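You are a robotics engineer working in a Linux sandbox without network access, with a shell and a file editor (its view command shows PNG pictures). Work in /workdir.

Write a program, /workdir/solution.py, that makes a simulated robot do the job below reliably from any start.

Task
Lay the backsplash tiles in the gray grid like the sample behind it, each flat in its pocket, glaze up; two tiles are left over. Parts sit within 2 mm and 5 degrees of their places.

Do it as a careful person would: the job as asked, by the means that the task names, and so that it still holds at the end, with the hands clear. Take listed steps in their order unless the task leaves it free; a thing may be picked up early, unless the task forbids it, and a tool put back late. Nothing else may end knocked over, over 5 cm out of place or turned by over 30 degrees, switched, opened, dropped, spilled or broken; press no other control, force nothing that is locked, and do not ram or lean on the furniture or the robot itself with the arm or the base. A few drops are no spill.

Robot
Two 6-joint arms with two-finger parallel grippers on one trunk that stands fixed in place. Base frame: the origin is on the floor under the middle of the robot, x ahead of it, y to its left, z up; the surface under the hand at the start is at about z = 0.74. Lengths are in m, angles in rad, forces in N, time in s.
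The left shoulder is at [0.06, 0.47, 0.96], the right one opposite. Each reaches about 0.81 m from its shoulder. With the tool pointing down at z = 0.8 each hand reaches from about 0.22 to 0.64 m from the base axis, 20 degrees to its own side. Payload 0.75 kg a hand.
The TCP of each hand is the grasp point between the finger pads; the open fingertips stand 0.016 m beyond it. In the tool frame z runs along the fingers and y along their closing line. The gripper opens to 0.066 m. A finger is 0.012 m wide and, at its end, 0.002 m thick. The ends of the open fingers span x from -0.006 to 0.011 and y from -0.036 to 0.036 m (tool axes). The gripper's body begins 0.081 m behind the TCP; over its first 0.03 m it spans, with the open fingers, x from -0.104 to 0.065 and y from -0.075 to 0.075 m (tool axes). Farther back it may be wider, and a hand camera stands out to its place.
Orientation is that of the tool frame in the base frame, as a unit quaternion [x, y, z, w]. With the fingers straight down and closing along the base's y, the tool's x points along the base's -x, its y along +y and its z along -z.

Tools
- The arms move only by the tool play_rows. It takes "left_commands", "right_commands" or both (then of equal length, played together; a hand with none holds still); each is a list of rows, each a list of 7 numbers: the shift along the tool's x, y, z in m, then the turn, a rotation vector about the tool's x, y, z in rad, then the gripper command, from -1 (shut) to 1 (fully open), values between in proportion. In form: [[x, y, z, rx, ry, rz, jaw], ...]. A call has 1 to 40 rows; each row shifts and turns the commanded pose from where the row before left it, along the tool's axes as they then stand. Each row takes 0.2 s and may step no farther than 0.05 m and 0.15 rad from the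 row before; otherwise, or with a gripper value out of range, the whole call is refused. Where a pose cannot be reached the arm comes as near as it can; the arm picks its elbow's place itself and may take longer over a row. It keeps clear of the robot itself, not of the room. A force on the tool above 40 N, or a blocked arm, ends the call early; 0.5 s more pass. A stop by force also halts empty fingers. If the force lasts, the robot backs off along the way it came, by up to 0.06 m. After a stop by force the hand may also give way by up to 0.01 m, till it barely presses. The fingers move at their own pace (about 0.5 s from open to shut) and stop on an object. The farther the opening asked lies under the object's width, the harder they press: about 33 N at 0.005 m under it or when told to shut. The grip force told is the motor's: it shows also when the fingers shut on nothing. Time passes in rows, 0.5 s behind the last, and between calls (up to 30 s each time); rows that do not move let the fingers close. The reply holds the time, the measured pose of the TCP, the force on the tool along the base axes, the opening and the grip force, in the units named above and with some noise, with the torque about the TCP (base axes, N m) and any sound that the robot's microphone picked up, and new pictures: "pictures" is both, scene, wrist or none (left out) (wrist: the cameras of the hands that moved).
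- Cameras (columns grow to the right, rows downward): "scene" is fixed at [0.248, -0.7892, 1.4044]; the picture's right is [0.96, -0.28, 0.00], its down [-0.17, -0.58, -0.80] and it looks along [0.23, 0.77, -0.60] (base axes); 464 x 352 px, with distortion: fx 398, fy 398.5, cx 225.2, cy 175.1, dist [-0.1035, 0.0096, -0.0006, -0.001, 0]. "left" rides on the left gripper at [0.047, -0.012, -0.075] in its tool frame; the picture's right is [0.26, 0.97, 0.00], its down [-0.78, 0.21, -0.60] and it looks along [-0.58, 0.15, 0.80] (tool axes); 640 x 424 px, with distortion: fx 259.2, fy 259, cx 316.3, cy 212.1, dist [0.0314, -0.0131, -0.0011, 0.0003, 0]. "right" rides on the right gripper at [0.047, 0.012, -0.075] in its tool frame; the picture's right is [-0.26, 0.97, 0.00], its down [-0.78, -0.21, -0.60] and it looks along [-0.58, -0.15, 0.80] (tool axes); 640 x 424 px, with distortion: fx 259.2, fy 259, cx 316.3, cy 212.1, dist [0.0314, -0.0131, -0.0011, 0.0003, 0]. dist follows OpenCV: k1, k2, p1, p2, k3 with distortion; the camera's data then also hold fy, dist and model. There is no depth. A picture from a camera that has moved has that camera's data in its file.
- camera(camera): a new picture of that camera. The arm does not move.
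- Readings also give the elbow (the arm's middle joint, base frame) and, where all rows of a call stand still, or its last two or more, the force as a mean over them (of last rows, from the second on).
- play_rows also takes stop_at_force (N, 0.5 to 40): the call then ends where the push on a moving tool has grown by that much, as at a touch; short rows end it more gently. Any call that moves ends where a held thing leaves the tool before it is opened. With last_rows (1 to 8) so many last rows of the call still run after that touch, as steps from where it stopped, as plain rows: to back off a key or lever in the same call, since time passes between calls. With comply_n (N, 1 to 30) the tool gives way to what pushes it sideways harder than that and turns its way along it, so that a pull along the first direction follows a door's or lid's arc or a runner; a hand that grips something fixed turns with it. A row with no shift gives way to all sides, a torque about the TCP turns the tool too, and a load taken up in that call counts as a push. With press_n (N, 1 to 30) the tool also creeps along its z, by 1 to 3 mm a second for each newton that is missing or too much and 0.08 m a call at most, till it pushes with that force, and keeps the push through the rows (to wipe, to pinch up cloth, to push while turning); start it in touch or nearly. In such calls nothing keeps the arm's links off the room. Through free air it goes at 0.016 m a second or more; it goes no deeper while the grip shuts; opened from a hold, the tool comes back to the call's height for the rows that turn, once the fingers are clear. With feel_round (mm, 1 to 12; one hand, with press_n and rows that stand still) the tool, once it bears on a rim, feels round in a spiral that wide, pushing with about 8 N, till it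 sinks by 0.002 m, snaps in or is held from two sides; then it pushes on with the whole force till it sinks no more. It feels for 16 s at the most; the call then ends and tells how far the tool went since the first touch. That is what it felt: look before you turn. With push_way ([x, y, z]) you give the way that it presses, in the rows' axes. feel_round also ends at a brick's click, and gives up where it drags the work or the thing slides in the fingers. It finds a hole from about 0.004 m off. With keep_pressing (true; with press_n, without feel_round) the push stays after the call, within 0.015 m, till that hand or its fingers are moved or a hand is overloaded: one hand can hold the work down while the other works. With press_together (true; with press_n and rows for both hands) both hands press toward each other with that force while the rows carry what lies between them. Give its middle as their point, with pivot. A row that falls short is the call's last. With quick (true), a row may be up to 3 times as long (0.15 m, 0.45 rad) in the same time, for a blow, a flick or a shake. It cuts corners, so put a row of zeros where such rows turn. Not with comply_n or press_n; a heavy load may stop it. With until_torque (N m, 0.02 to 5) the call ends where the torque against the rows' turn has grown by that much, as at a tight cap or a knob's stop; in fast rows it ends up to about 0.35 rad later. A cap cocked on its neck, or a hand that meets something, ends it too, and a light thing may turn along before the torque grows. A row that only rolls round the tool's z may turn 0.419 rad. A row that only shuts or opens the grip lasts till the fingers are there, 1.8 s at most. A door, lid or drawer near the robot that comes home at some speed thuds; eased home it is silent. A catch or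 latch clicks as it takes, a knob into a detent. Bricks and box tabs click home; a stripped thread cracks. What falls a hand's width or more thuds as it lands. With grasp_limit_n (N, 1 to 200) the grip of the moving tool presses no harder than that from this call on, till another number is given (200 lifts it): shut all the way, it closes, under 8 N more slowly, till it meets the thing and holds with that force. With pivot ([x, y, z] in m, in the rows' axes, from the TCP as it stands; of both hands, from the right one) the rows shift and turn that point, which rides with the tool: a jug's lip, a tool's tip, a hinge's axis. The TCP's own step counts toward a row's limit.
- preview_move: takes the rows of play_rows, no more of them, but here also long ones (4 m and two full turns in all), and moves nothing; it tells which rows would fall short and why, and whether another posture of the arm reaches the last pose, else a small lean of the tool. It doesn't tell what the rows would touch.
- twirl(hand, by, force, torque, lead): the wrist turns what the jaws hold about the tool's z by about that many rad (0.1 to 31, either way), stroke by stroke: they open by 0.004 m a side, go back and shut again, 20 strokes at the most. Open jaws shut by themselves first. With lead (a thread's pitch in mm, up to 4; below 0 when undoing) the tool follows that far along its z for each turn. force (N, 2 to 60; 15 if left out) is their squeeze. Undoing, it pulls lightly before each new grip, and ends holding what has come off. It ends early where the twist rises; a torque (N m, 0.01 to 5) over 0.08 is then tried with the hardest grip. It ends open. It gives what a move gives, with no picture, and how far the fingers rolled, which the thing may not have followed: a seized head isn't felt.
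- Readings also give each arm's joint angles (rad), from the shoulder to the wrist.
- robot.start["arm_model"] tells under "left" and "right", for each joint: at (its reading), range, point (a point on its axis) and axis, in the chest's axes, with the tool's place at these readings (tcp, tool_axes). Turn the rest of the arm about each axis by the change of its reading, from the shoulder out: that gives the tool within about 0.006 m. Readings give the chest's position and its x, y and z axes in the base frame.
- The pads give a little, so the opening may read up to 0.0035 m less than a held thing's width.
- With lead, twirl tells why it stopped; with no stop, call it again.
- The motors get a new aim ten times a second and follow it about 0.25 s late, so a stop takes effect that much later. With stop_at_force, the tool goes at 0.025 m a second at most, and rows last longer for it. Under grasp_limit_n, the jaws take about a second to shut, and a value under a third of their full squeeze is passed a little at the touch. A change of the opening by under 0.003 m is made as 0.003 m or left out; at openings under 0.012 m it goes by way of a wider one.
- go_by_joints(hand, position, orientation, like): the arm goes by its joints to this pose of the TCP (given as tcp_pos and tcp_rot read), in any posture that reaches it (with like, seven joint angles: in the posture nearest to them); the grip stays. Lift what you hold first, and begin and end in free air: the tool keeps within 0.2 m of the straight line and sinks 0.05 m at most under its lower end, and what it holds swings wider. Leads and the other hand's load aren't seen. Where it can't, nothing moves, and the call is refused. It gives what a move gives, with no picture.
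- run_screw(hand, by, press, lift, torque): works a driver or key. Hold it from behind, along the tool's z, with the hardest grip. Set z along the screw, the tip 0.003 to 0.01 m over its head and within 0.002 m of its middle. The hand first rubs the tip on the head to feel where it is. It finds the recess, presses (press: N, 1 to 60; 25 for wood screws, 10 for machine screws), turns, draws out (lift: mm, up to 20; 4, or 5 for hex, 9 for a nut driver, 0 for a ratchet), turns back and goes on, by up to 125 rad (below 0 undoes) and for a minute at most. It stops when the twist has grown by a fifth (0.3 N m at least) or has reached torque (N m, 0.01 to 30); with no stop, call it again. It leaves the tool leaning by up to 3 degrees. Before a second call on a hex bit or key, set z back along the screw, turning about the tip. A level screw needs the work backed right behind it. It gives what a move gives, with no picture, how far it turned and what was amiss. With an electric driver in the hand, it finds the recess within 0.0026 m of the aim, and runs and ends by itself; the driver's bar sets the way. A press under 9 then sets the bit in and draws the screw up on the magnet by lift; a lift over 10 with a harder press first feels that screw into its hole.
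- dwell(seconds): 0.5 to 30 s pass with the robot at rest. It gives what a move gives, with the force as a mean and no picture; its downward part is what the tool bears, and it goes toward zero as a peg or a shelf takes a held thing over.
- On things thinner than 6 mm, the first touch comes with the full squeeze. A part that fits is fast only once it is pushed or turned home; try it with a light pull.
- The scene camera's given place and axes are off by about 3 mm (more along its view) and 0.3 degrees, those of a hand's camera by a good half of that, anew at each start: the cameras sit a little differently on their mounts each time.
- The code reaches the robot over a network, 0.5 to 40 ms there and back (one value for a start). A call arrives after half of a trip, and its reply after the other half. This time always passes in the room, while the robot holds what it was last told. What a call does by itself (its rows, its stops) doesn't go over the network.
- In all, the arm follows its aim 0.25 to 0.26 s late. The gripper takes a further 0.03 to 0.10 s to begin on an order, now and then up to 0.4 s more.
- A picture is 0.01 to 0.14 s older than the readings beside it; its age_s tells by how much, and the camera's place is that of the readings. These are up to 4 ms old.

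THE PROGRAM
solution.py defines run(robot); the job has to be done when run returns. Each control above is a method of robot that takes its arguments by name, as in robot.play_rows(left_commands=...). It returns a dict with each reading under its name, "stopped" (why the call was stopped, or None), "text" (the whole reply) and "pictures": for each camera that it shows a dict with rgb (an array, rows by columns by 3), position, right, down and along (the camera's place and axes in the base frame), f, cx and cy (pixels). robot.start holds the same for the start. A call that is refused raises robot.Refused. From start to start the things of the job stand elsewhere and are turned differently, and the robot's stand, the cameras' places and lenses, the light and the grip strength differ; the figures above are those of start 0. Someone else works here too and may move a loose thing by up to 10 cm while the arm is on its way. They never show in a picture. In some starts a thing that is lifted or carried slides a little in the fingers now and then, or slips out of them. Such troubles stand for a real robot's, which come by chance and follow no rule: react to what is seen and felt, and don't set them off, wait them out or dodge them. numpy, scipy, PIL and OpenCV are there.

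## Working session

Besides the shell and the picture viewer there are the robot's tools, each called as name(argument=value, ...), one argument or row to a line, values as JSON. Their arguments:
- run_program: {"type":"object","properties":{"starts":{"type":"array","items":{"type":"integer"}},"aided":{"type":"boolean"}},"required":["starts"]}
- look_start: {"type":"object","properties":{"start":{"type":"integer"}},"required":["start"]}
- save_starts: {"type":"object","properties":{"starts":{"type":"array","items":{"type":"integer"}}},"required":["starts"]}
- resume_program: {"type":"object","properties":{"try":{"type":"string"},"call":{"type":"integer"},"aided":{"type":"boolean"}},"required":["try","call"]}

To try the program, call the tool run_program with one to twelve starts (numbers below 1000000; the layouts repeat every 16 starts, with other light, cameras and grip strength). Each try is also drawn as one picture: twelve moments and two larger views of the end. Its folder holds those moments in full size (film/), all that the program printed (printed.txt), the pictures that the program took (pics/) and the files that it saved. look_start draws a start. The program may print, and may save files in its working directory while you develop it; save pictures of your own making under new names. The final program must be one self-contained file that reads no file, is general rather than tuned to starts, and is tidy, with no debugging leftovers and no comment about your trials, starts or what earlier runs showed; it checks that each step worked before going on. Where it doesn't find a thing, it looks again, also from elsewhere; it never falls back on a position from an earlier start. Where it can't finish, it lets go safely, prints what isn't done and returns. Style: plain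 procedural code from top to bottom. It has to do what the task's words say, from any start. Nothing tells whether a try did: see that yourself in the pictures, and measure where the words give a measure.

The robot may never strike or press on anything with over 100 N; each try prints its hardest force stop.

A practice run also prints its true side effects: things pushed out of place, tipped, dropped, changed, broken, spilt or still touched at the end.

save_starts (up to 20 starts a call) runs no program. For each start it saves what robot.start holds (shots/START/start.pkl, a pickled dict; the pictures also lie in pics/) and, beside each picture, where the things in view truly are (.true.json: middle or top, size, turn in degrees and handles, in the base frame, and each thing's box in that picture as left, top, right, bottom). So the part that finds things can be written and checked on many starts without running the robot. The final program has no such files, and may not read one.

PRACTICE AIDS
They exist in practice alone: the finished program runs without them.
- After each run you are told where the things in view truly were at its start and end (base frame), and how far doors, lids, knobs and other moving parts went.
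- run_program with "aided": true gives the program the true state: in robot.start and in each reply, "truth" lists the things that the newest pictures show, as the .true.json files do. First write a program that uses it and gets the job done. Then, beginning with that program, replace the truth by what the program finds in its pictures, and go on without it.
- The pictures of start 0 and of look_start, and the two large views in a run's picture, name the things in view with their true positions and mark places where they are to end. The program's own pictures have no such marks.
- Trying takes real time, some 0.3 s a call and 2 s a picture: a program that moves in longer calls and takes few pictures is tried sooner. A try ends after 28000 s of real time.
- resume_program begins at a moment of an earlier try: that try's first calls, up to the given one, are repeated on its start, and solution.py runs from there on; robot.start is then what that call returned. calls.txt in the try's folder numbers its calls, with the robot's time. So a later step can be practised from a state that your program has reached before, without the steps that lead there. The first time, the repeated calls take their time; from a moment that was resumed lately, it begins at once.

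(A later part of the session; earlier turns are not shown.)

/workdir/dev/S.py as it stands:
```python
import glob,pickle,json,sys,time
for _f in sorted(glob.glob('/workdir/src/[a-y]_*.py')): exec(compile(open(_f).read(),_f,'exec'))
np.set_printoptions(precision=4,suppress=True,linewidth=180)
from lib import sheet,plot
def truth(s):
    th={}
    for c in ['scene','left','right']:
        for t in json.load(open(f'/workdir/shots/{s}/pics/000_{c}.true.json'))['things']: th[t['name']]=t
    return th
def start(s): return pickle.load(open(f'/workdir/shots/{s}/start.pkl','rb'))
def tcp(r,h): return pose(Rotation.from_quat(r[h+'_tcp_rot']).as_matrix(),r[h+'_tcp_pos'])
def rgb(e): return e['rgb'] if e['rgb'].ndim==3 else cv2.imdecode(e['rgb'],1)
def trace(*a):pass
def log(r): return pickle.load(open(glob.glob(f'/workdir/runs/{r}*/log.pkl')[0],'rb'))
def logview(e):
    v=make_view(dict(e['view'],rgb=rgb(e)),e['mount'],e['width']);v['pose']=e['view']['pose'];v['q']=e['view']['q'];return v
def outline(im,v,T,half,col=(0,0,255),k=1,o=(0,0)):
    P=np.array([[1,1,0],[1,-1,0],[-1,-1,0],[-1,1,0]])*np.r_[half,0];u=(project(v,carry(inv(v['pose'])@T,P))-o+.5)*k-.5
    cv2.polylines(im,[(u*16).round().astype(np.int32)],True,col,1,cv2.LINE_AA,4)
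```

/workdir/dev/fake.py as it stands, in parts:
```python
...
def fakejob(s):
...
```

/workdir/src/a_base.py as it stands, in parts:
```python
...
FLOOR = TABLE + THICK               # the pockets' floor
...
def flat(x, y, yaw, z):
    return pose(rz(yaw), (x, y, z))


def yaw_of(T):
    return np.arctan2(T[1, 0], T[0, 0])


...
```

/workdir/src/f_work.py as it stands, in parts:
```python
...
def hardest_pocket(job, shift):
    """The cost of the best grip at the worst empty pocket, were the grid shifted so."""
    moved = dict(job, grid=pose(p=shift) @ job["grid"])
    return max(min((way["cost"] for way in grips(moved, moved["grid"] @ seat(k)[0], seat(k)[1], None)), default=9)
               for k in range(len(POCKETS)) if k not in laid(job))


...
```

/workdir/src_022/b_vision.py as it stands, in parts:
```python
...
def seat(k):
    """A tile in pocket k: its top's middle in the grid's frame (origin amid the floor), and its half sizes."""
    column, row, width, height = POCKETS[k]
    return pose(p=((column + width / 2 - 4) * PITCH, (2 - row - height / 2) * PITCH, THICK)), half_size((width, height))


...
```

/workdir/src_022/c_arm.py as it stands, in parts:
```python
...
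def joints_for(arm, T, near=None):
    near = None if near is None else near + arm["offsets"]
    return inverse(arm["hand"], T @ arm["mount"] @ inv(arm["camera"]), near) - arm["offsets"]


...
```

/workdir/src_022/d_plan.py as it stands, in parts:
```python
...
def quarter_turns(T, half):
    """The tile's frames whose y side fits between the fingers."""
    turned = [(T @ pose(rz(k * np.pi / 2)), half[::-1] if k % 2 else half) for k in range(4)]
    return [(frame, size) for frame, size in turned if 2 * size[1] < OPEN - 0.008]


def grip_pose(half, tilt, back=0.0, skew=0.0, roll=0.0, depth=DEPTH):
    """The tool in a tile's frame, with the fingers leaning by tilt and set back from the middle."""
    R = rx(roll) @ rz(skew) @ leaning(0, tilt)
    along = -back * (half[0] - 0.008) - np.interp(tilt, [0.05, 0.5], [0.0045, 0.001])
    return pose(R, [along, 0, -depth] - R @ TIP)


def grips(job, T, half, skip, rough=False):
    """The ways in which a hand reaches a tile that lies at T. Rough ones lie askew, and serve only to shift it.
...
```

```bash
cd /workdir/dev && cat fake.py | head -40; cat t24.py | head -30
```

```text
from S import *
NAMES=['large cream','short brown','square teal','short black','square white','short white','square black','short teal','small yellow','long brown','small teal','small cream']
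SAMP={0:(0.667,-0.072,-88),1:(0.716,-0.008,-126),2:(0.694,-0.153,-86),3:(0.688,-0.094,-88),4:(0.737,-0.111,-82),5:(0.679,-0.059,-99),6:(0.659,-0.08,-97),7:(0.751,-0.067,-121),8:(0.763,-0.101,-81),9:(0.687,-0.078,-83),10:(0.725,-0.041,-83),11:(0.689,-0.02,-111),12:(0.721,-0.105,-105),13:(0.693,0.012,-96),14:(0.788,-0.031,-65),15:(0.705,-0.078,-69)}
def fakejob(s):
    st=start(s);th=truth(s);g=th['laying grid']
    job=dict(arms={h:new_arm(st,h) for h in SIDE},grid=flat(*g['centre'][:2],np.radians(g['yaw']),FLOOR),sample=flat(*SAMP[s][:2],np.radians(SAMP[s][2]),TABLE),tiles=[])
    for n,t in th.items():
        if n.endswith(' tile'):
            job['tiles'].append(dict(name=n[:-5],pose=flat(*t['centre'][:2],np.radians(t['yaw']),FLOOR),half=np.array(t['size'][:2])/2,laid=False,lost=False,astray=False,checked=False,approaches=[],waits=False,tries=0,stops=0,pocket=NAMES.index(n[:-5]) if n[:-5] in NAMES else None))
    take_readings(job,st)
    return job
from fake import *
np.set_printoptions(precision=2,suppress=True,linewidth=200)
for s in range(16):
    job=fakejob(s);t0=time.time()
    h0=hardest_pocket(job,np.zeros(3));sh=wanted_shift(job)
    if sh is not None: job['grid']=pose(p=sh)@job['grid']
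    h1=hardest_pocket(job,np.zeros(3));t1=time.time()
    out=[]
    for t in sorted([t for t in job['tiles'] if t['pocket'] is not None],key=urgency):
        sec=lays(job,t);p=plan_move(job,t,sec) if sec else None
        if p is None: out.append(f"{t['pocket']}:NONE")
        else:
            b=p[1] if p[2] else easiest(sec,1)[0]
            out.append(f"{t['pocket']}:{'D' if p[2] else 'S'}{b['q'][2]:.1f}c{crowding(dict(job,tiles=[o for o in job['tiles'] if o is not t]),b)}"+(f"h{p[0]['hemmed']:.1f}" if p[0]['hemmed'] else ''))
        t['laid']=True
    print(s,round(h0,1),None if sh is None else sh[:2]*100,round(h1,1),round(t1-t0,1),round(time.time()-t1,1),' '.join(out))
```

```bash
cd /workdir/dev && cat > t32.py <<'E'
from fake import *
job=fakejob(4);G=job['grid']
for yaw,far in((-91,0.737),(-91,0.9),(0,0.9),(-45,.9)):
    job['sample'][0,3]=far
    if far>.8:job['tiles']=[]
    print('yaw',yaw,'sample',far);ys=np.arange(-.18,.181,.03);print('      ',' '.join(f'{y:5.2f}' for y in ys))
    for x in (np.arange(.6,.5,-.015) if yaw<-50 else np.arange(.58,.47,-.02)):
        row=[]
        for y in ys:
            job['grid']=flat(x,y,np.radians(yaw),FLOOR);row.append(hardest_pocket(job,np.zeros(3)))
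        print(f'{x:6.3f}',' '.join(f'{c:5.1f}' for c in row))
E
time python t32.py
```

```text
yaw -91 sample 0.737
       -0.18 -0.15 -0.12 -0.09 -0.06 -0.03  0.00  0.03  0.06  0.09  0.12  0.15  0.18
 0.600   9.0   9.0   9.0   9.0   9.0   9.0   9.0   9.0   9.0   9.0   9.0   9.0   2.2
 0.585   3.9   9.0   9.0   9.0   9.0   9.0   9.0   9.0   9.0   9.0   9.0   9.0   1.4
 0.570   1.8   3.6   9.0   9.0   9.0   9.0   9.0   9.0   9.0   9.0   9.0   1.9   0.9
 0.555   0.8   1.8   3.6   9.0   9.0   9.0   9.0   9.0   9.0   9.0   9.0   1.3   0.5
 0.540   0.5   0.8   1.9   3.7   9.0   3.1   2.8   9.0   9.0   9.0   1.9   0.8   0.4
 0.525   0.3   0.5   1.0   2.3   3.5   1.9   1.8   2.7   2.0   9.0   1.3   0.5   0.2
 0.510   0.1   0.3   0.6   1.3   2.0   1.3   1.3   1.8   1.4   2.3   0.8   0.4   0.1
yaw -91 sample 0.9
       -0.18 -0.15 -0.12 -0.09 -0.06 -0.03  0.00  0.03  0.06  0.09  0.12  0.15  0.18
 0.600   9.0   9.0   9.0   9.0   9.0   9.0   9.0   9.0   9.0   9.0   9.0   9.0   2.2
 0.585   3.9   9.0   9.0   9.0   9.0   9.0   9.0   9.0   9.0   9.0   9.0   9.0   1.4
 0.570   1.8   3.6   9.0   9.0   9.0   9.0   9.0   9.0   9.0   9.0   9.0   1.9   0.9
 0.555   0.8   1.8   3.6   9.0   9.0   9.0   9.0   9.0   9.0   9.0   9.0   1.3   0.5
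 0.540   0.5   0.8   1.9   3.7   9.0   3.1   2.8   9.0   9.0   9.0   1.9   0.8   0.4
 0.525   0.3   0.5   1.0   2.3   3.5   1.9   1.8   2.7   2.0   9.0   1.3   0.5   0.2
 0.510   0.1   0.3   0.6   1.3   2.0   1.3   1.3   1.8   1.4   2.3   0.8   0.4   0.1
yaw 0 sample 0.9
       -0.18 -0.15 -0.12 -0.09 -0.06 -0.03  0.00  0.03  0.06  0.09  0.12  0.15  0.18
 0.580   1.7   3.2   9.0   9.0   9.0   9.0   9.0   9.0   9.0   9.0   9.0   9.0   9.0
 0.560   1.0   1.8   4.0   9.0   9.0   9.0   9.0   9.0   9.0   9.0   9.0   9.0   1.5
 0.540   0.5   1.0   2.2   9.0   9.0   9.0   9.0   9.0   9.0   9.0   9.0   1.6   0.7
 0.520   0.3   0.5   1.2   2.8   9.0   9.0   9.0   9.0   9.0   9.0   1.8   0.8   0.4
 0.500   0.1   0.3   0.6   1.6   9.0   9.0   9.0   9.0   9.0   2.5   1.0   0.5   0.2
 0.480   0.1   0.2   0.4   0.8   2.4   2.9   9.0   9.0   9.0   1.3   0.5   0.3   0.1
yaw -45 sample 0.9
       -0.18 -0.15 -0.12 -0.09 -0.06 -0.03  0.00  0.03  0.06  0.09  0.12  0.15  0.18
 0.580   9.0   9.0   9.0   9.0   9.0   9.0   9.0   9.0   9.0   9.0   9.0   1.7   1.2
 0.560   0.8   3.2   9.0   9.0   9.0   9.0   9.0   9.0   9.0   9.0   1.6   1.0   0.6
 0.540   0.4   1.4   2.0   9.0   9.0   9.0   9.0   9.0   9.0   9.0   9.0   0.5   0.3
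 0.520   0.2   0.7   0.8   1.0   9.0   9.0   9.0   9.0   9.0   9.0   9.0   0.6   0.1
 0.500   0.1   0.4   0.4   1.3   9.0   9.0   9.0   9.0   9.0   9.0   9.0   1.0   0.1
 0.480   0.1   0.2   0.5   0.8   1.0   9.0   9.0   9.0   9.0   9.0   9.0   9.0   0.2
real	1m5.209s
user	1m5.215s
sys	0m0.080s
```

```bash
cd /workdir/dev && cat > t33.py <<'E'
from fake import *
np.set_printoptions(precision=2,suppress=True,linewidth=200)
job=fakejob(4);job['sample'][0,3]=.9;job['tiles']=[]
for x,y,yaw in((.48,0.03,-45),(.54,-.06,-45),(.54,-.054,-37),(.5,0,0),(.555,-.03,-91),(.54,.06,-91)):
    job['grid']=G=flat(x,y,np.radians(yaw),FLOOR)
    c=[min((w['cost'] for w in grips(job,G@seat(k)[0],seat(k)[1],None)),default=9) for k in range(12)]
    print(x,y,yaw,np.array(c))
    for k in np.flatnonzero(np.array(c)>8):
        T=G@seat(k)[0];print('  pocket',k,T[:2,3])
        for h,arm in job['arms'].items():
            for fr,size in quarter_turns(T,seat(k)[1]):
                for tilt in(.25,.6):
                    q=joints_for(arm,fr@grip_pose(size,tilt,.9 if size[0]>.02 else 0))
                    if q[2]>.1:print('    ',h,round(np.degrees(yaw_of(fr))),tilt,q)
E
python t33.py
```

```text
0.48 0.03 -45 [0.71 0.77 9.   9.   9.   0.04 0.1  0.18 9.   0.17 1.13 0.59]
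  pocket 2 [0.52 0.03]
     left -45 0.25 [0.76 0.98 0.96 0.01 0.95 3.11]
     left -45 0.6 [0.76 0.81 1.42 0.05 0.31 3.07]
     left 45 0.25 [ 0.88  1.36  0.2  -0.25  1.61 -1.48]
     left 45 0.6 [ 0.98  1.41  0.2  -0.59  1.65 -1.39]
     left 135 0.25 [ 0.77  1.36  0.2  -0.    1.83 -0.02]
     left 135 0.6 [ 0.77  1.4   0.2  -0.01  2.14 -0.02]
     left -135 0.25 [0.65 1.36 0.2  0.25 1.62 1.44]
     left -135 0.6 [0.55 1.41 0.2  0.58 1.68 1.35]
     right -45 0.25 [ 0.94  1.36  0.2  -0.25  1.62 -1.43]
     right -45 0.6 [ 1.03  1.41  0.2  -0.58  1.68 -1.35]
     right 45 0.25 [ 0.83  1.3   0.32 -0.01  1.27 -3.09]
     right 45 0.6 [ 0.84  0.95  1.15 -0.07  0.45 -3.04]
     right 135 0.25 [0.72 1.36 0.2  0.25 1.6  1.51]
     right 135 0.6 [0.62 1.41 0.2  0.59 1.64 1.42]
     right -135 0.25 [0.82 1.36 0.2  0.01 1.83 0.04]
     right -135 0.6 [0.82 1.4  0.2  0.02 2.14 0.04]
  pocket 3 [0.57 0.  ]
     left -45 0.25 [0.74 1.36 0.2  0.01 1.34 3.1 ]
     left -45 0.6 [0.73 1.   1.04 0.06 0.5  3.05]
     left 45 0.25 [ 0.83  1.36  0.2  -0.25  1.59 -1.53]
     left 45 0.6 [ 0.92  1.41  0.2  -0.59  1.62 -1.44]
     left 135 0.25 [ 0.75  1.36  0.2  -0.01  1.83 -0.04]
     left 135 0.6 [ 0.75  1.4   0.2  -0.02  2.14 -0.04]
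     left -135 0.25 [0.66 1.36 0.2  0.25 1.61 1.45]
     left -135 0.6 [0.57 1.41 0.2  0.59 1.67 1.37]
     right -45 0.25 [ 0.85  1.36  0.2  -0.25  1.6  -1.51]
     right -45 0.6 [ 0.95  1.41  0.2  -0.59  1.64 -1.42]
     right 45 0.25 [0.74 1.36 0.2  0.01 1.33 3.1 ]
     right 45 0.6 [0.74 1.07 0.89 0.05 0.58 3.06]
     right 135 0.25 [0.64 1.36 0.2  0.25 1.62 1.43]
     right 135 0.6 [0.55 1.41 0.2  0.58 1.68 1.36]
     right -135 0.25 [ 0.75  1.36  0.2  -0.01  1.83 -0.04]
     right -135 0.6 [ 0.75  1.4   0.2  -0.02  2.14 -0.04]
  pocket 4 [ 0.54 -0.03]
     left -45 0.25 [ 0.81  1.36  0.2  -0.01  1.34 -3.12]
     left -45 0.6 [ 0.81  0.99  1.05 -0.03  0.5  -3.09]
     left 45 0.25 [ 0.91  1.36  0.2  -0.25  1.61 -1.45]
     left 45 0.6 [ 1.01  1.41  0.2  -0.59  1.67 -1.37]
     left 135 0.25 [0.8  1.36 0.2  0.   1.83 0.02]
     left 135 0.6 [0.8  1.4  0.2  0.01 2.14 0.02]
     left -135 0.25 [0.7  1.36 0.2  0.25 1.6  1.49]
     left -135 0.6 [0.6  1.41 0.2  0.59 1.65 1.4 ]
     right -45 0.25 [ 0.86  1.36  0.2  -0.25  1.6  -1.5 ]
     right -45 0.6 [ 0.96  1.41  0.2  -0.59  1.64 -1.41]
     right 45 0.25 [0.74 1.05 0.82 0.01 1.02 3.09]
     right 45 0.6 [0.73 0.86 1.33 0.09 0.35 3.02]
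     right 135 0.25 [0.63 1.36 0.2  0.25 1.62 1.42]
     right 135 0.6 [0.53 1.41 0.2  0.58 1.68 1.34]
     right -135 0.25 [ 0.75  1.36  0.2  -0.01  1.83 -0.04]
     right -135 0.6 [ 0.75  1.4   0.2  -0.02  2.14 -0.04]
  pocket 8 [ 0.5  -0.01]
     left -45 0.25 [ 0.83  1.15  0.61 -0.01  1.13 -3.09]
     left -45 0.6 [ 0.84  0.91  1.23 -0.08  0.41 -3.03]
     left 45 0.25 [ 0.92  1.36  0.2  -0.25  1.62 -1.45]
     left 45 0.6 [ 1.02  1.41  0.2  -0.59  1.67 -1.36]
     left 135 0.25 [0.83 1.36 0.2  0.01 1.83 0.04]
     left 135 0.6 [0.82 1.4  0.2  0.02 2.14 0.04]
     left -135 0.25 [0.74 1.36 0.2  0.25 1.6  1.53]
     left -135 0.6 [0.64 1.41 0.2  0.59 1.62 1.43]
     right -45 0.25 [ 0.9   1.36  0.2  -0.25  1.61 -1.46]
     right -45 0.6 [ 1.    1.41  0.2  -0.59  1.66 -1.37]
     right 45 0.25 [ 0.81  1.06  0.8  -0.01  1.03 -3.11]
     right 45 0.6 [ 0.81  0.86  1.32 -0.05  0.36 -3.08]
     right 135 0.25 [0.72 1.36 0.2  0.25 1.6  1.51]
     right 135 0.6 [0.61 1.41 0.2  0.59 1.64 1.41]
     right -135 0.25 [0.81 1.36 0.2  0.01 1.83 0.02]
     right -135 0.6 [0.8  1.4  0.2  0.01 2.14 0.02]
0.54 -0.06 -45 [9.   9.   0.38 0.94 0.19 0.07 0.37 0.17 0.08 0.88 0.06 0.07]
  pocket 0 [0.51 0.01]
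     left -45 0.25 [ 0.8   0.96  1.   -0.    0.93 -3.13]
     left -45 0.6 [ 0.8   0.8   1.45 -0.03  0.29 -3.1 ]
     left 135 0.25 [0.8  1.36 0.2  0.   1.83 0.01]
     left 135 0.6 [0.79 1.4  0.2  0.01 2.14 0.01]
     right -45 0.25 [ 0.95  1.36  0.2  -0.25  1.62 -1.42]
     right -45 0.6 [ 1.04  1.41  0.2  -0.58  1.69 -1.34]
     right 135 0.25 [0.68 1.36 0.2  0.25 1.61 1.48]
     right 135 0.6 [0.59 1.41 0.2  0.59 1.65 1.39]
  pocket 1 [ 0.55 -0.03]
     left -45 0.25 [ 0.8   1.36  0.2  -0.    1.33 -3.13]
     left -45 0.6 [ 0.8   1.1   0.82 -0.01  0.62 -3.12]
     left 45 0.25 [ 0.9   1.36  0.2  -0.25  1.61 -1.46]
     left 45 0.6 [ 0.99  1.41  0.2  -0.59  1.66 -1.38]
     left 135 0.25 [0.8  1.36 0.2  0.   1.83 0.01]
     left 135 0.6 [0.79 1.4  0.2  0.01 2.14 0.01]
     left -135 0.25 [0.69 1.36 0.2  0.25 1.61 1.48]
     left -135 0.6 [0.6  1.41 0.2  0.59 1.65 1.4 ]
     right -45 0.25 [ 0.82  1.36  0.2  -0.25  1.59 -1.54]
     right -45 0.6 [ 0.92  1.41  0.2  -0.59  1.62 -1.44]
     right 45 0.25 [0.72 1.09 0.74 0.02 1.06 3.07]
     right 45 0.6 [0.72 0.88 1.29 0.1  0.38 2.99]
     right 135 0.25 [0.64 1.36 0.2  0.25 1.62 1.44]
     right 135 0.6 [0.55 1.41 0.2  0.58 1.68 1.35]
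     right -135 0.25 [ 0.74  1.36  0.2  -0.01  1.83 -0.05]
     right -135 0.6 [ 0.74  1.4   0.2  -0.03  2.14 -0.05]
0.54 -0.054 -37 [0.14 0.37 0.52 1.59 0.41 0.08 0.06 0.08 0.12 0.64 0.07 0.08]
0.5 0 0 [0.07 0.18 0.57 1.84 9.   0.05 0.07 0.43 1.43 0.29 1.29 9.  ]
  pocket 4 [0.58 0.  ]
     left 0 0.25 [ 0.81  1.36  0.2  -0.18  1.41 -2.32]
     left 0 0.6 [ 0.89  1.41  0.2  -0.49  1.17 -2.14]
     left 90 0.25 [ 0.8   1.36  0.2  -0.18  1.76 -0.78]
     left 90 0.6 [ 0.86  1.4   0.2  -0.41  1.99 -0.79]
     left 180 0.25 [0.67 1.36 0.2  0.16 1.78 0.68]
     left 180 0.6 [0.62 1.4  0.2  0.37 2.02 0.7 ]
     left -90 0.25 [0.65 1.36 0.2  0.2  1.43 2.2 ]
     left -90 0.6 [0.56 1.41 0.2  0.53 1.23 2.03]
     right 0 0.25 [ 0.81  1.36  0.2  -0.18  1.41 -2.32]
     right 0 0.6 [ 0.89  1.41  0.2  -0.49  1.17 -2.14]
     right 90 0.25 [0.65 1.36 0.2  0.2  1.43 2.2 ]
     right 90 0.6 [0.56 1.41 0.2  0.53 1.23 2.03]
     right 180 0.25 [0.67 1.36 0.2  0.16 1.78 0.68]
     right 180 0.6 [0.62 1.4  0.2  0.37 2.02 0.7 ]
     right -90 0.25 [ 0.8   1.36  0.2  -0.18  1.76 -0.78]
     right -90 0.6 [ 0.86  1.4   0.2  -0.41  1.99 -0.79]
  pocket 11 [ 0.6  -0.04]
     left 0 0.25 [ 0.82  1.36  0.2  -0.18  1.41 -2.31]
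     left 0 0.6 [ 0.89  1.41  0.2  -0.5   1.18 -2.14]
     left 90 0.25 [ 0.81  1.36  0.2  -0.17  1.76 -0.77]
     left 90 0.6 [ 0.87  1.4   0.2  -0.41  1.99 -0.79]
     left 180 0.25 [0.71 1.36 0.2  0.17 1.77 0.73]
     left 180 0.6 [0.66 1.4  0.2  0.39 2.01 0.74]
     left -90 0.25 [0.7  1.36 0.2  0.19 1.42 2.26]
     left -90 0.6 [0.62 1.41 0.2  0.51 1.2  2.09]
     right 0 0.25 [ 0.73  1.36  0.2  -0.17  1.4  -2.4 ]
     right 0 0.6 [ 0.8   1.23  0.56 -0.51  0.97 -2.13]
     right 90 0.25 [0.6  1.36 0.2  0.21 1.44 2.16]
     right 90 0.6 [0.51 1.41 0.2  0.54 1.26 1.99]
     right 180 0.25 [0.62 1.36 0.2  0.15 1.78 0.64]
     right 180 0.6 [0.57 1.4  0.2  0.35 2.04 0.65]
     right -90 0.25 [ 0.73  1.36  0.2  -0.19  1.75 -0.85]
     right -90 0.6 [ 0.8   1.4   0.2  -0.44  1.96 -0.85]
0.555 -0.03 -91 [9.   9.   1.21 0.39 0.08 0.16 0.57 0.81 0.25 0.3  0.07 0.06]
  pocket 0 [0.58 0.04]
     left -91 0.25 [0.58 1.36 0.2  0.21 1.45 2.12]
     left -91 0.6 [0.48 1.23 0.56 0.59 1.13 1.84]
     left 89 0.25 [ 0.78  1.36  0.2  -0.18  1.75 -0.83]
     left 89 0.6 [ 0.84  1.4   0.2  -0.43  1.97 -0.83]
     right -91 0.25 [ 0.85  1.36  0.2  -0.16  1.77 -0.72]
     right -91 0.6 [ 0.9   1.4   0.2  -0.39  2.01 -0.74]
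     right 89 0.25 [0.68 1.36 0.2  0.19 1.42 2.26]
     right 89 0.6 [0.6  1.41 0.2  0.52 1.21 2.08]
  pocket 1 [ 0.58 -0.02]
     left -91 0.25 [0.69 1.36 0.2  0.2  1.43 2.23]
     left -91 0.6 [0.6  1.41 0.2  0.52 1.22 2.05]
     left -1 0.25 [ 0.82  1.36  0.2  -0.18  1.41 -2.32]
     left -1 0.6 [ 0.9   1.41  0.2  -0.49  1.17 -2.15]
     left 89 0.25 [ 0.81  1.36  0.2  -0.18  1.76 -0.8 ]
     left 89 0.6 [ 0.86  1.4   0.2  -0.42  1.98 -0.81]
     left 179 0.25 [0.68 1.36 0.2  0.16 1.78 0.68]
     left 179 0.6 [0.63 1.4  0.2  0.37 2.02 0.7 ]
     right -91 0.25 [ 0.77  1.36  0.2  -0.18  1.76 -0.8 ]
     right -91 0.6 [ 0.83  1.4   0.2  -0.42  1.98 -0.8 ]
     right -1 0.25 [ 0.79  1.36  0.2  -0.18  1.41 -2.32]
     right -1 0.6 [ 0.87  1.23  0.57 -0.54  1.01 -2.04]
     right 89 0.25 [0.65 1.36 0.2  0.2  1.43 2.22]
     right 89 0.6 [0.56 1.41 0.2  0.53 1.22 2.05]
     right 179 0.25 [0.65 1.36 0.2  0.16 1.78 0.68]
     right 179 0.6 [0.6  1.4  0.2  0.37 2.02 0.7 ]
0.54 0.06 -91 [0.38 0.45 1.55 9.   0.93 0.05 0.06 0.21 0.66 0.17 0.42 0.19]
  pocket 3 [ 0.58 -0.02]
     left -91 0.25 [0.68 1.36 0.2  0.2  1.43 2.22]
     left -91 0.6 [0.59 1.41 0.2  0.53 1.23 2.05]
     left -1 0.25 [ 0.82  1.36  0.2  -0.18  1.41 -2.33]
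     left -1 0.6 [ 0.89  1.41  0.2  -0.49  1.17 -2.16]
     left 89 0.25 [ 0.83  1.36  0.2  -0.17  1.76 -0.77]
     left 89 0.6 [ 0.89  1.4   0.2  -0.41  1.99 -0.78]
     left 179 0.25 [0.71 1.36 0.2  0.16 1.77 0.71]
     left 179 0.6 [0.66 1.4  0.2  0.38 2.02 0.72]
     right -91 0.25 [ 0.78  1.36  0.2  -0.18  1.76 -0.79]
     right -91 0.6 [ 0.84  1.4   0.2  -0.41  1.99 -0.79]
     right -1 0.25 [ 0.77  1.36  0.2  -0.18  1.41 -2.34]
     right -1 0.6 [ 0.85  1.25  0.52 -0.53  1.02 -2.08]
     right 89 0.25 [0.62 1.36 0.2  0.2  1.44 2.2 ]
     right 89 0.6 [0.53 1.29 0.44 0.56 1.13 1.95]
     right 179 0.25 [0.66 1.36 0.2  0.16 1.78 0.69]
     right 179 0.6 [0.6  1.4  0.2  0.37 2.02 0.7 ]
```

```bash
cd /workdir; wc -l src/*.py; cat src/a_base.py src/c_arm.py
```

```text
   131 src/a_base.py
   531 src/b_vision.py
   253 src/c_arm.py
   253 src/d_plan.py
   216 src/e_survey.py
   499 src/f_work.py
   109 src/g_run.py
  1992 total
"""Lay the backsplash tiles in the grid like the sample."""
import cv2
import numpy as np
from scipy.optimize import least_squares, linear_sum_assignment
from scipy.spatial.transform import Rotation

# ---------------------------------------------------------------- the work
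TABLE = 0.74
THICK = 0.012                       # of a tile, and of the grid's board
FLOOR = TABLE + THICK               # the pockets' floor
RIB = 0.004                         # the ribs' height
PITCH, GROUT = 0.028, 0.003
BOARD = np.array([0.124, 0.068])    # half sizes of the grid
# The grid's pockets: column, row (0 is the sample's top row), width and height in cells.
POCKETS = [(0, 0, 3, 2), (3, 0, 1, 2), (4, 0, 2, 2), (6, 0, 2, 1), (6, 1, 2, 2), (0, 2, 1, 2),
           (1, 2, 2, 2), (3, 2, 2, 1), (5, 2, 1, 1), (3, 3, 3, 1), (6, 3, 1, 1), (7, 3, 1, 1)]
SPARE = 2                           # tiles that are left over
SAMPLE_MIDDLE, SAMPLE_SLOPE = 0.069, np.radians(60)     # its mosaic's middle above the table, and its slope

# ---------------------------------------------------------------- the robot
SIDE = {"left": 1, "right": -1}
UPPER, OFFSET, FORE, HAND = 0.3, 0.06, 0.3, 0.1997
LOW = np.array([-3.054, -1.815, 0.035, -3.054, 0.12, -3.054])       # the wrist stays bent: straight, it may flip
HIGH = np.array([3.054, 1.2217, 3.107, 3.054, 2.199, 3.054])
FLANGE = np.array([[0, 0, 1], [0, 1, 0], [-1, 0, 0.0]])
OPEN = 0.066
# One finger in the tool frame, y from its pad: two convex hulls, and three straight edges of its outline.
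FINGER = [np.array([[10.8, 0, 16.6], [10.8, 1.2, 16.6], [1.5, 0, 16.2], [21, 5, -38], [21, 21, -38],
                    [-35, 12, -64], [-20, 5, -48], [10, 34, -64]]) / 1000,
          np.array([[28, 4, -40], [26, 34, -42], [31, 5, -54], [33, 21, -53], [25, 3.5, -64], [27, 21, -62],
                    [0, 6, -68], [0, 30, -66], [-10, 9, -50]]) / 1000]
FINGER_EDGES = np.array([[[8.73, 1.85, 16.18], [14.55, 13.42, -12.0], [1000, 1000, 0]],
                         [[8.5, 0.12, 16.53], [3.4, 0.02, 16.32], [0, -1000, 0]],
                         [[-1.8, 0.18, 13.77], [-10.72, 2.54, -12.0], [0, -1000, 0]]]) / 1000
TIP = np.array([0.0015, 0, 0.0162])     # the corner of a fingertip that is lowest when the hand leans
FINGER_END = np.array([[rear + part * (11 - rear), y, z] for rear, thick, z in ((1.5, 2, 16.3), (-3, 4, 11), (-5, 6.5, 5))
                       for part in (0, 0.5, 1) for y in (0.5, thick)]) / 1000


# ---------------------------------------------------------------- geometry
SIDES = np.array([[1.0, 0, 0], [0, 1, 0], [-1, 0, 0], [0, -1, 0]])      # a rectangle's outward normals


def rx(a):
    return np.array([[1, 0, 0], [0, np.cos(a), -np.sin(a)], [0, np.sin(a), np.cos(a)]])


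def ry(a):
    return np.array([[np.cos(a), 0, np.sin(a)], [0, 1, 0], [-np.sin(a), 0, np.cos(a)]])


def rz(a):
    return np.array([[np.cos(a), -np.sin(a), 0], [np.sin(a), np.cos(a), 0], [0, 0, 1]])


def pose(R=np.eye(3), p=(0, 0, 0)):
    T = np.eye(4)
    T[:3, :3], T[:3, 3] = R, p
    return T


def flat(x, y, yaw, z):
    return pose(rz(yaw), (x, y, z))


def yaw_of(T):
    return np.arctan2(T[1, 0], T[0, 0])


def on_table(T, z):
    return flat(T[0, 3], T[1, 3], yaw_of(T), z)


def raised(T, dz):
    return pose(p=(0, 0, dz)) @ T


def corners(half, z=-THICK):
    return np.array([[a * half[0], b * half[1], z] for a in (-1, 1) for b in (-1, 1)])


def inv(T):
    return pose(T[:3, :3].T, -T[:3, :3].T @ T[:3, 3])


def carry(T, points):
    return points @ T[:3, :3].T + T[:3, 3]


def twist(x):
    """The pose for a shift and a rotation vector."""
    return pose(cv2.Rodrigues(np.array(x[3:], float))[0], x[:3])


def untwist(T):
    return np.r_[T[:3, 3], Rotation.from_matrix(T[:3, :3]).as_rotvec()]


def wrap(a, period=2 * np.pi):
    return (a + period / 2) % period - period / 2


def leaning(heading, tilt):
    """The tool's axes with its x toward heading and the fingers leaning that way by tilt."""
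    return rz(heading) @ ry(-tilt) @ np.diag([1.0, -1, -1])


def shoulder(hand):
    return np.array([0.06, 0.47 * SIDE[hand], 0.96])


def forward(hand, q):
    s = SIDE[hand]
    upper = rz(-s * q[0]) @ ry(q[1])
    fore = upper @ ry(q[2] - np.pi / 2)
    R = fore @ rx(-s * q[3]) @ ry(q[4]) @ rx(-s * q[5]) @ FLANGE
    return pose(R, shoulder(hand) + upper @ [OFFSET, 0, UPPER] + FORE * fore[:, 0] + HAND * R[:, 2])


def inverse(hand, T, near=None):
    """Joint angles for a tool pose. Beyond reach they are those of the stretched arm, outside the limits."""
    s = SIDE[hand]
    w = T[:3, 3] - HAND * T[:3, 2] - shoulder(hand)
    turn, r, d, link = np.arctan2(w[1], w[0]), np.hypot(w[0], w[1]), np.linalg.norm(w), np.hypot(OFFSET, UPPER)
    rise = np.arctan2(w[2], r) + np.arccos(min(1.0, (link ** 2 + d ** 2 - FORE ** 2) / (2 * link * d)))
    lift = np.arctan2(UPPER, OFFSET) - rise
    dip = -np.arctan2(w[2] - link * np.sin(rise), r - link * np.cos(rise))
    M = (rz(turn) @ ry(dip)).T @ T[:3, :3] @ FLANGE.T
    q = np.array([-s * turn, lift, dip - lift + np.pi / 2, -s * np.arctan2(M[1, 0], -M[2, 0]),
                  np.arccos(np.clip(M[0, 0], -1, 1)), -s * np.arctan2(M[0, 1], M[0, 2])])
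    return q if near is None else near + wrap(q - near)


# ---------------------------------------------------------------- the arms
# A joint rests within a band of friction round its aim plus its sag: it stops short whichever way it came.
BAND = np.array([6.5, 15, 10, 3, 2, 5]) / 1000
JITTER = np.array([1.2, 1.8, 2.2, 1.3, 1.8, 1.3]) / 1000      # scatter of a joint that is moved
SHOULDER_JOINT = np.array([0, 1.0, 0, 0, 0, 0])


def read_pose(reply, hand):
    return pose(Rotation.from_quat(reply[hand + "_tcp_rot"]).as_matrix(), reply[hand + "_tcp_pos"])


def take_readings(job, reply):
    for hand, arm in job["arms"].items():
        joints = np.delete(reply[hand + "_joint angles"], 2)
        arm["q"] = inverse(hand, read_pose(reply, hand), joints)
        arm["width"] = reply[hand + "_grip_width"]
        arm["squeeze"] = reply[hand + "_gripper_force"]
    job["reply"] = reply


def new_arm(start, hand):
    nominal = inv(read_pose(start, hand)) @ camera_pose(start["pictures"][hand])
    return dict(hand=hand, jaw=1.0, aim=None, offsets=np.zeros(6), camera=nominal, mount=nominal, nominal=nominal,
                lag={1: -BAND.copy(), -1: BAND.copy()}, load=0.0, held=None)


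def camera_at(arm, q=None):
    return forward(arm["hand"], (arm["q"] if q is None else q) + arm["offsets"]) @ arm["camera"]


def tool_at(arm, q=None):
    """Where the fingers truly are at these readings."""
    return camera_at(arm, q) @ inv(arm["mount"])


def joints_for(arm, T, near=None):
    near = None if near is None else near + arm["offsets"]
    return inverse(arm["hand"], T @ arm["mount"] @ inv(arm["camera"]), near) - arm["offsets"]


def sag(arm, q):
    """How far the joints hang from their aims under the weight of the arm and its load."""
    upper = OFFSET * np.cos(q[1]) + UPPER * np.sin(q[1])
    fore = FORE * np.sin(q[1] + q[2])
    T = forward(arm["hand"], q)
    turn = -SIDE[arm["hand"]] * q[0]
    out = HAND * (T[0, 2] * np.cos(turn) + T[1, 2] * np.sin(turn))
    weight = 9.81 * arm["load"]
    elbow = 10.5 * fore + 2.6 * out + weight * (fore + out)
    return np.array([0, 0.00315 * (elbow + (18.1 + weight) * upper), 0.0033 * elbow, 0, 0, 0])


def play(job, arm, aims, rest=2):
    """Lead the motors through these aims, a row each."""
    aims = [*aims] + [aims[-1] if aims else arm["aim"]] * rest
    while aims:
        part, aims = aims[:40], aims[40:]
        poses = [forward(arm["hand"], aim) for aim in [arm["aim"], *part]]
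        rows = [[*untwist(inv(A) @ B).round(9).tolist(), arm["jaw"]] for A, B in zip(poses, poses[1:])]
        reply = job["robot"].play_rows(**{arm["hand"] + "_commands": rows})
        arm["aim"] = part[-1]
        take_readings(job, reply)
        trace_call(arm, part)  #dbg
        if reply["stopped"]:
            print("The", arm["hand"], "arm was stopped:", reply["stopped"])
            set_aim(job, arm, aim_for(arm, arm["q"] - [0, 0.01, 0, 0, 0, 0], -SHOULDER_JOINT))
            return False
    return True


def set_aim(job, arm, aim):
    """Give the motors this very aim, by the joints. Only in free air."""
    T = forward(arm["hand"], aim)
    try:
        take_readings(job, job["robot"].go_by_joints(hand=arm["hand"], position=T[:3, 3].tolist(),
                                                     orientation=Rotation.from_matrix(T[:3, :3]).as_quat().tolist(),
                                                     like=np.insert(aim, 2, 0).tolist()))
        arm["aim"] = aim
    except job["robot"].Refused as refusal:
        print("The", arm["hand"], "arm could not go by its joints:", refusal)
        arm["aim"] = arm["q"]


def fine_steps(arm, route, pace):
    """Aims along a route of joint angles, near enough to each other to be rows."""
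    aims = []
    for a, b in zip(route, route[1:]):
        count = 1
        while True:
            part = [a + (b - a) * i / count for i in range(count + 1)]
            poses = [forward(arm["hand"], q) for q in part]
            steps = np.array([untwist(inv(A) @ B) for A, B in zip(poses, poses[1:])])
            if np.linalg.norm(steps[:, :3], axis=1).max() <= pace and np.linalg.norm(steps[:, 3:], axis=1).max() < 0.145:
                break
            count += 1
        aims += part[1:]
    return aims


def aim_for(arm, q, way):
    """The aim that brings the joints to q when they move this way (0: it holds them there)."""
    lag = np.where(way > 0, arm["lag"][1], np.where(way < 0, arm["lag"][-1], (arm["lag"][1] + arm["lag"][-1]) / 2))
    return np.clip(q - sag(arm, q) - lag, LOW, HIGH)


def learn_lag(arm, way, gain):
    seen = arm["q"] - arm["aim"] - sag(arm, arm["q"])
    for sign, lag in arm["lag"].items():
        lag += gain * (way == sign) * np.clip(seen - lag, -0.01, 0.01)
        lag[:] = np.clip(lag, -sign * BAND - 0.02, -sign * BAND + 0.02)


def follow(job, arm, route, pace=0.03, learn=0.3):
    """Move along a route of joint angles, making up for sag and friction. The slack is taken up first."""
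    steps = np.diff([arm["q"], *route], axis=0)
    ways = np.where(abs(steps) > 0.002, np.sign(steps), 0)
    aims = [arm["aim"], aim_for(arm, arm["q"], ways[0])] + [aim_for(arm, q, way) for q, way in zip(route, ways)]
    done = play(job, arm, fine_steps(arm, aims, pace))
    if done:
        learn_lag(arm, ways[-1], learn)
    return done


def straight(arm, T, start=None, step=0.015):
    """The route of joint angles along a straight line to the tool pose T."""
    q = arm["q"] if start is None else start
    A = tool_at(arm, q)
    turn = untwist(inv(A) @ T)[3:]
    count = int(max(1, np.ceil(np.linalg.norm(T[:3, 3] - A[:3, 3]) / step), np.ceil(np.linalg.norm(turn) / 0.12)))
    route = []
    for part in np.arange(1, count + 1) / count:
        R = A[:3, :3] @ twist(np.r_[0, 0, 0, turn * part])[:3, :3]
        q = joints_for(arm, pose(R, A[:3, 3] + (T[:3, 3] - A[:3, 3]) * part), q)
        route.append(q)
    return route


def miss(arm, part, target, q=None):
    """Shift and turn, in the target's axes, still wanted of a frame that rides on the tool."""
    return -untwist(inv(target) @ tool_at(arm, q) @ part)


def settle(job, arm, part, target, allowed, slope=(0, 0), tries=8):
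    """Bring a frame that rides on the tool to the target, within what is allowed of each shift and turn.

    An error in height is taken along the slope. The last bit is left to the wrist where it can do it,
    since the large joints move in coarser steps."""
    def error(q):
        wanted = miss(arm, part, target, q)
        return (wanted - wanted[2] * np.r_[slope, 0, 0, 0, 0]) / allowed

    for n in range(tries):
        now = error(arm["q"])
        if abs(now).max() < 1 + 0.1 * max(0, n - 3):
            trace("settled", n, now * allowed * 1000)  #dbg
            return True
        J = np.stack([(now - error(arm["q"] + 1e-5 * e)) / 1e-5 for e in np.eye(6)], 1)
        choices = []
        for large in np.ndindex(2, 2, 2):
            A = J * np.r_[large, 1, 1, 1]
            step = np.linalg.solve(A.T @ A + 100 * np.eye(6), A.T @ now)
            choices.append((((now - A @ step) ** 2).sum() + ((A * JITTER) ** 2).sum(), step))
        step = min(choices, key=lambda choice: choice[0])[1]
        way = np.where(abs(step) > 0.0005, np.sign(step), 0)
        if not play(job, arm, fine_steps(arm, [arm["aim"], aim_for(arm, arm["q"] + step, way)], 0.03), rest=1):
            return False
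        learn_lag(arm, way, 0.4)
    trace("unsettled", error(arm["q"]) * allowed * 1000)  #dbg
    return abs(error(arm["q"])).max() < 2


def sinking(arm, part):
    """How a frame on the tool moves in its own axes for each radian of the shoulder joint."""
    return untwist(inv(tool_at(arm) @ part) @ tool_at(arm, arm["q"] + 1e-4 * SHOULDER_JOINT) @ part)[:3] / 1e-4


def slope_down(arm, part):
    """How far that frame stands aside, along its x and y, for each step of height on that way."""
    way = sinking(arm, part)
    return way[:2] / way[2]


def sink(job, arm, part, height):
    """Lower a frame on the tool to this height by the shoulder alone, while friction holds the other joints."""
    for share in (0.7, 1, 1):
        left = (tool_at(arm) @ part)[2, 3] - height
        if left < 0.0005:
            return True
        q = arm["q"] + SHOULDER_JOINT * share * left / abs(sinking(arm, part)[2])
        aim = aim_for(arm, q, SHOULDER_JOINT)
        if share == 1 and arm["aim"][1] > aim[1] - (q - arm["q"])[1]:
            aim[1] = min(arm["aim"][1] + (q - arm["q"])[1], aim[1] + 0.004)
        if not play(job, arm, fine_steps(arm, [arm["aim"], aim], 0.008), rest=1):
            return False
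    return (tool_at(arm) @ part)[2, 3] - height < 0.001


def relax(job, arm):
    """Put the aims amid the friction, so that the arm neither creeps nor presses."""
    return play(job, arm, fine_steps(arm, [arm["aim"], aim_for(arm, arm["q"], np.zeros(6))], 0.03), rest=0)


def set_opening(job, arm, opening, rest=2):
    arm["jaw"] = float(np.clip(2 * opening / OPEN - 1, -1, 1))
    return play(job, arm, [], rest=rest)


def look(job, arm):
    """A new picture from this hand's camera, with the camera's true place."""
    reply = job["robot"].play_rows(**{arm["hand"] + "_commands": [[0, 0, 0, 0, 0, 0, arm["jaw"]]]}, pictures="wrist")
    take_readings(job, reply)
    return dict(make_view(reply["pictures"][arm["hand"]], arm["mount"], arm["width"]), arm=arm, q=arm["q"], pose=camera_at(arm))


# ---------------------------------------------------------------- calibration
def calibrate(job):
    """Find each arm's joint offsets and camera place, and the grid's places, from the sightings of the grid."""
    arms, sightings = list(job["arms"].values()), job["sightings"]
    known = np.array([[*G[:2, 3], yaw_of(G)] for G in job["places"]]).ravel()
    first = np.concatenate([np.r_[arm["offsets"], untwist(inv(arm["mount"]) @ arm["camera"])] for arm in arms] + [known])
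    spread = np.tile([0.015, 0.02, 0.02, 0.05, 0.05, 0.05] + [0.0007] * 3 + [0.003] * 3, 2)

    def adopt(x):
        for arm, own in zip(arms, x[:24].reshape(2, 12)):
            arm["offsets"], arm["camera"] = own[:6], arm["mount"] @ twist(own[6:])
        job["places"] = [flat(*place, FLOOR) for place in x[24:].reshape(-1, 3)]
        job["grid"] = job["places"][-1]

    def misfit(x):
        adopt(x)
        return np.concatenate([s["weight"] @ untwist(inv(s["pose"]) @ inv(camera_at(s["arm"], s["q"])) @ job["places"][s["place"]])
                               for s in sightings] + [x[:24] / spread, x[24:] - known])

    result = least_squares(misfit, first, loss="soft_l1", f_scale=2, x_scale=np.r_[spread, known * 0 + 0.01], max_nfev=15)
    return np.linalg.norm(misfit(result.x)[:6 * len(sightings)].reshape(-1, 6), axis=1)


def note_sighting(job, arm, view, fit):
    scatter = np.linalg.inv(fit["sharp"] + np.eye(6)) + np.diag([0.0004] * 3 + [0.0015] * 3) ** 2
    job["sightings"].append(dict(arm=arm, q=view["q"], pose=fit["pose"], place=len(job["places"]) - 1,
                                 weight=np.linalg.inv(np.linalg.cholesky(scatter))))


def find_grid(job, view, guess, span, turn, covers=()):
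    """The best fit of the grid within span and turn (degrees) of a guess in the room, or None."""
    shades = {tile["pocket"]: tile["shade"] for tile in job["tiles"] if tile["laid"]}
    turns = np.radians(np.arange(-turn, turn + 1, 4))
    fits = [fit_grid(view, T, [0.03] * 3 + [0.15] * 3, (10, 8, 6, 6, 4, 4, 3, 2, 2, 2), list(shades), covers)
            for T in search_grid(view, inv(view["pose"]) @ guess, span, turns, 3 if turn < 30 else 6, shades)]
    best = max(fits, key=lambda fit: fit["count"])
    return best if best["count"] > 100 and best["share"] > 0.68 else None
```

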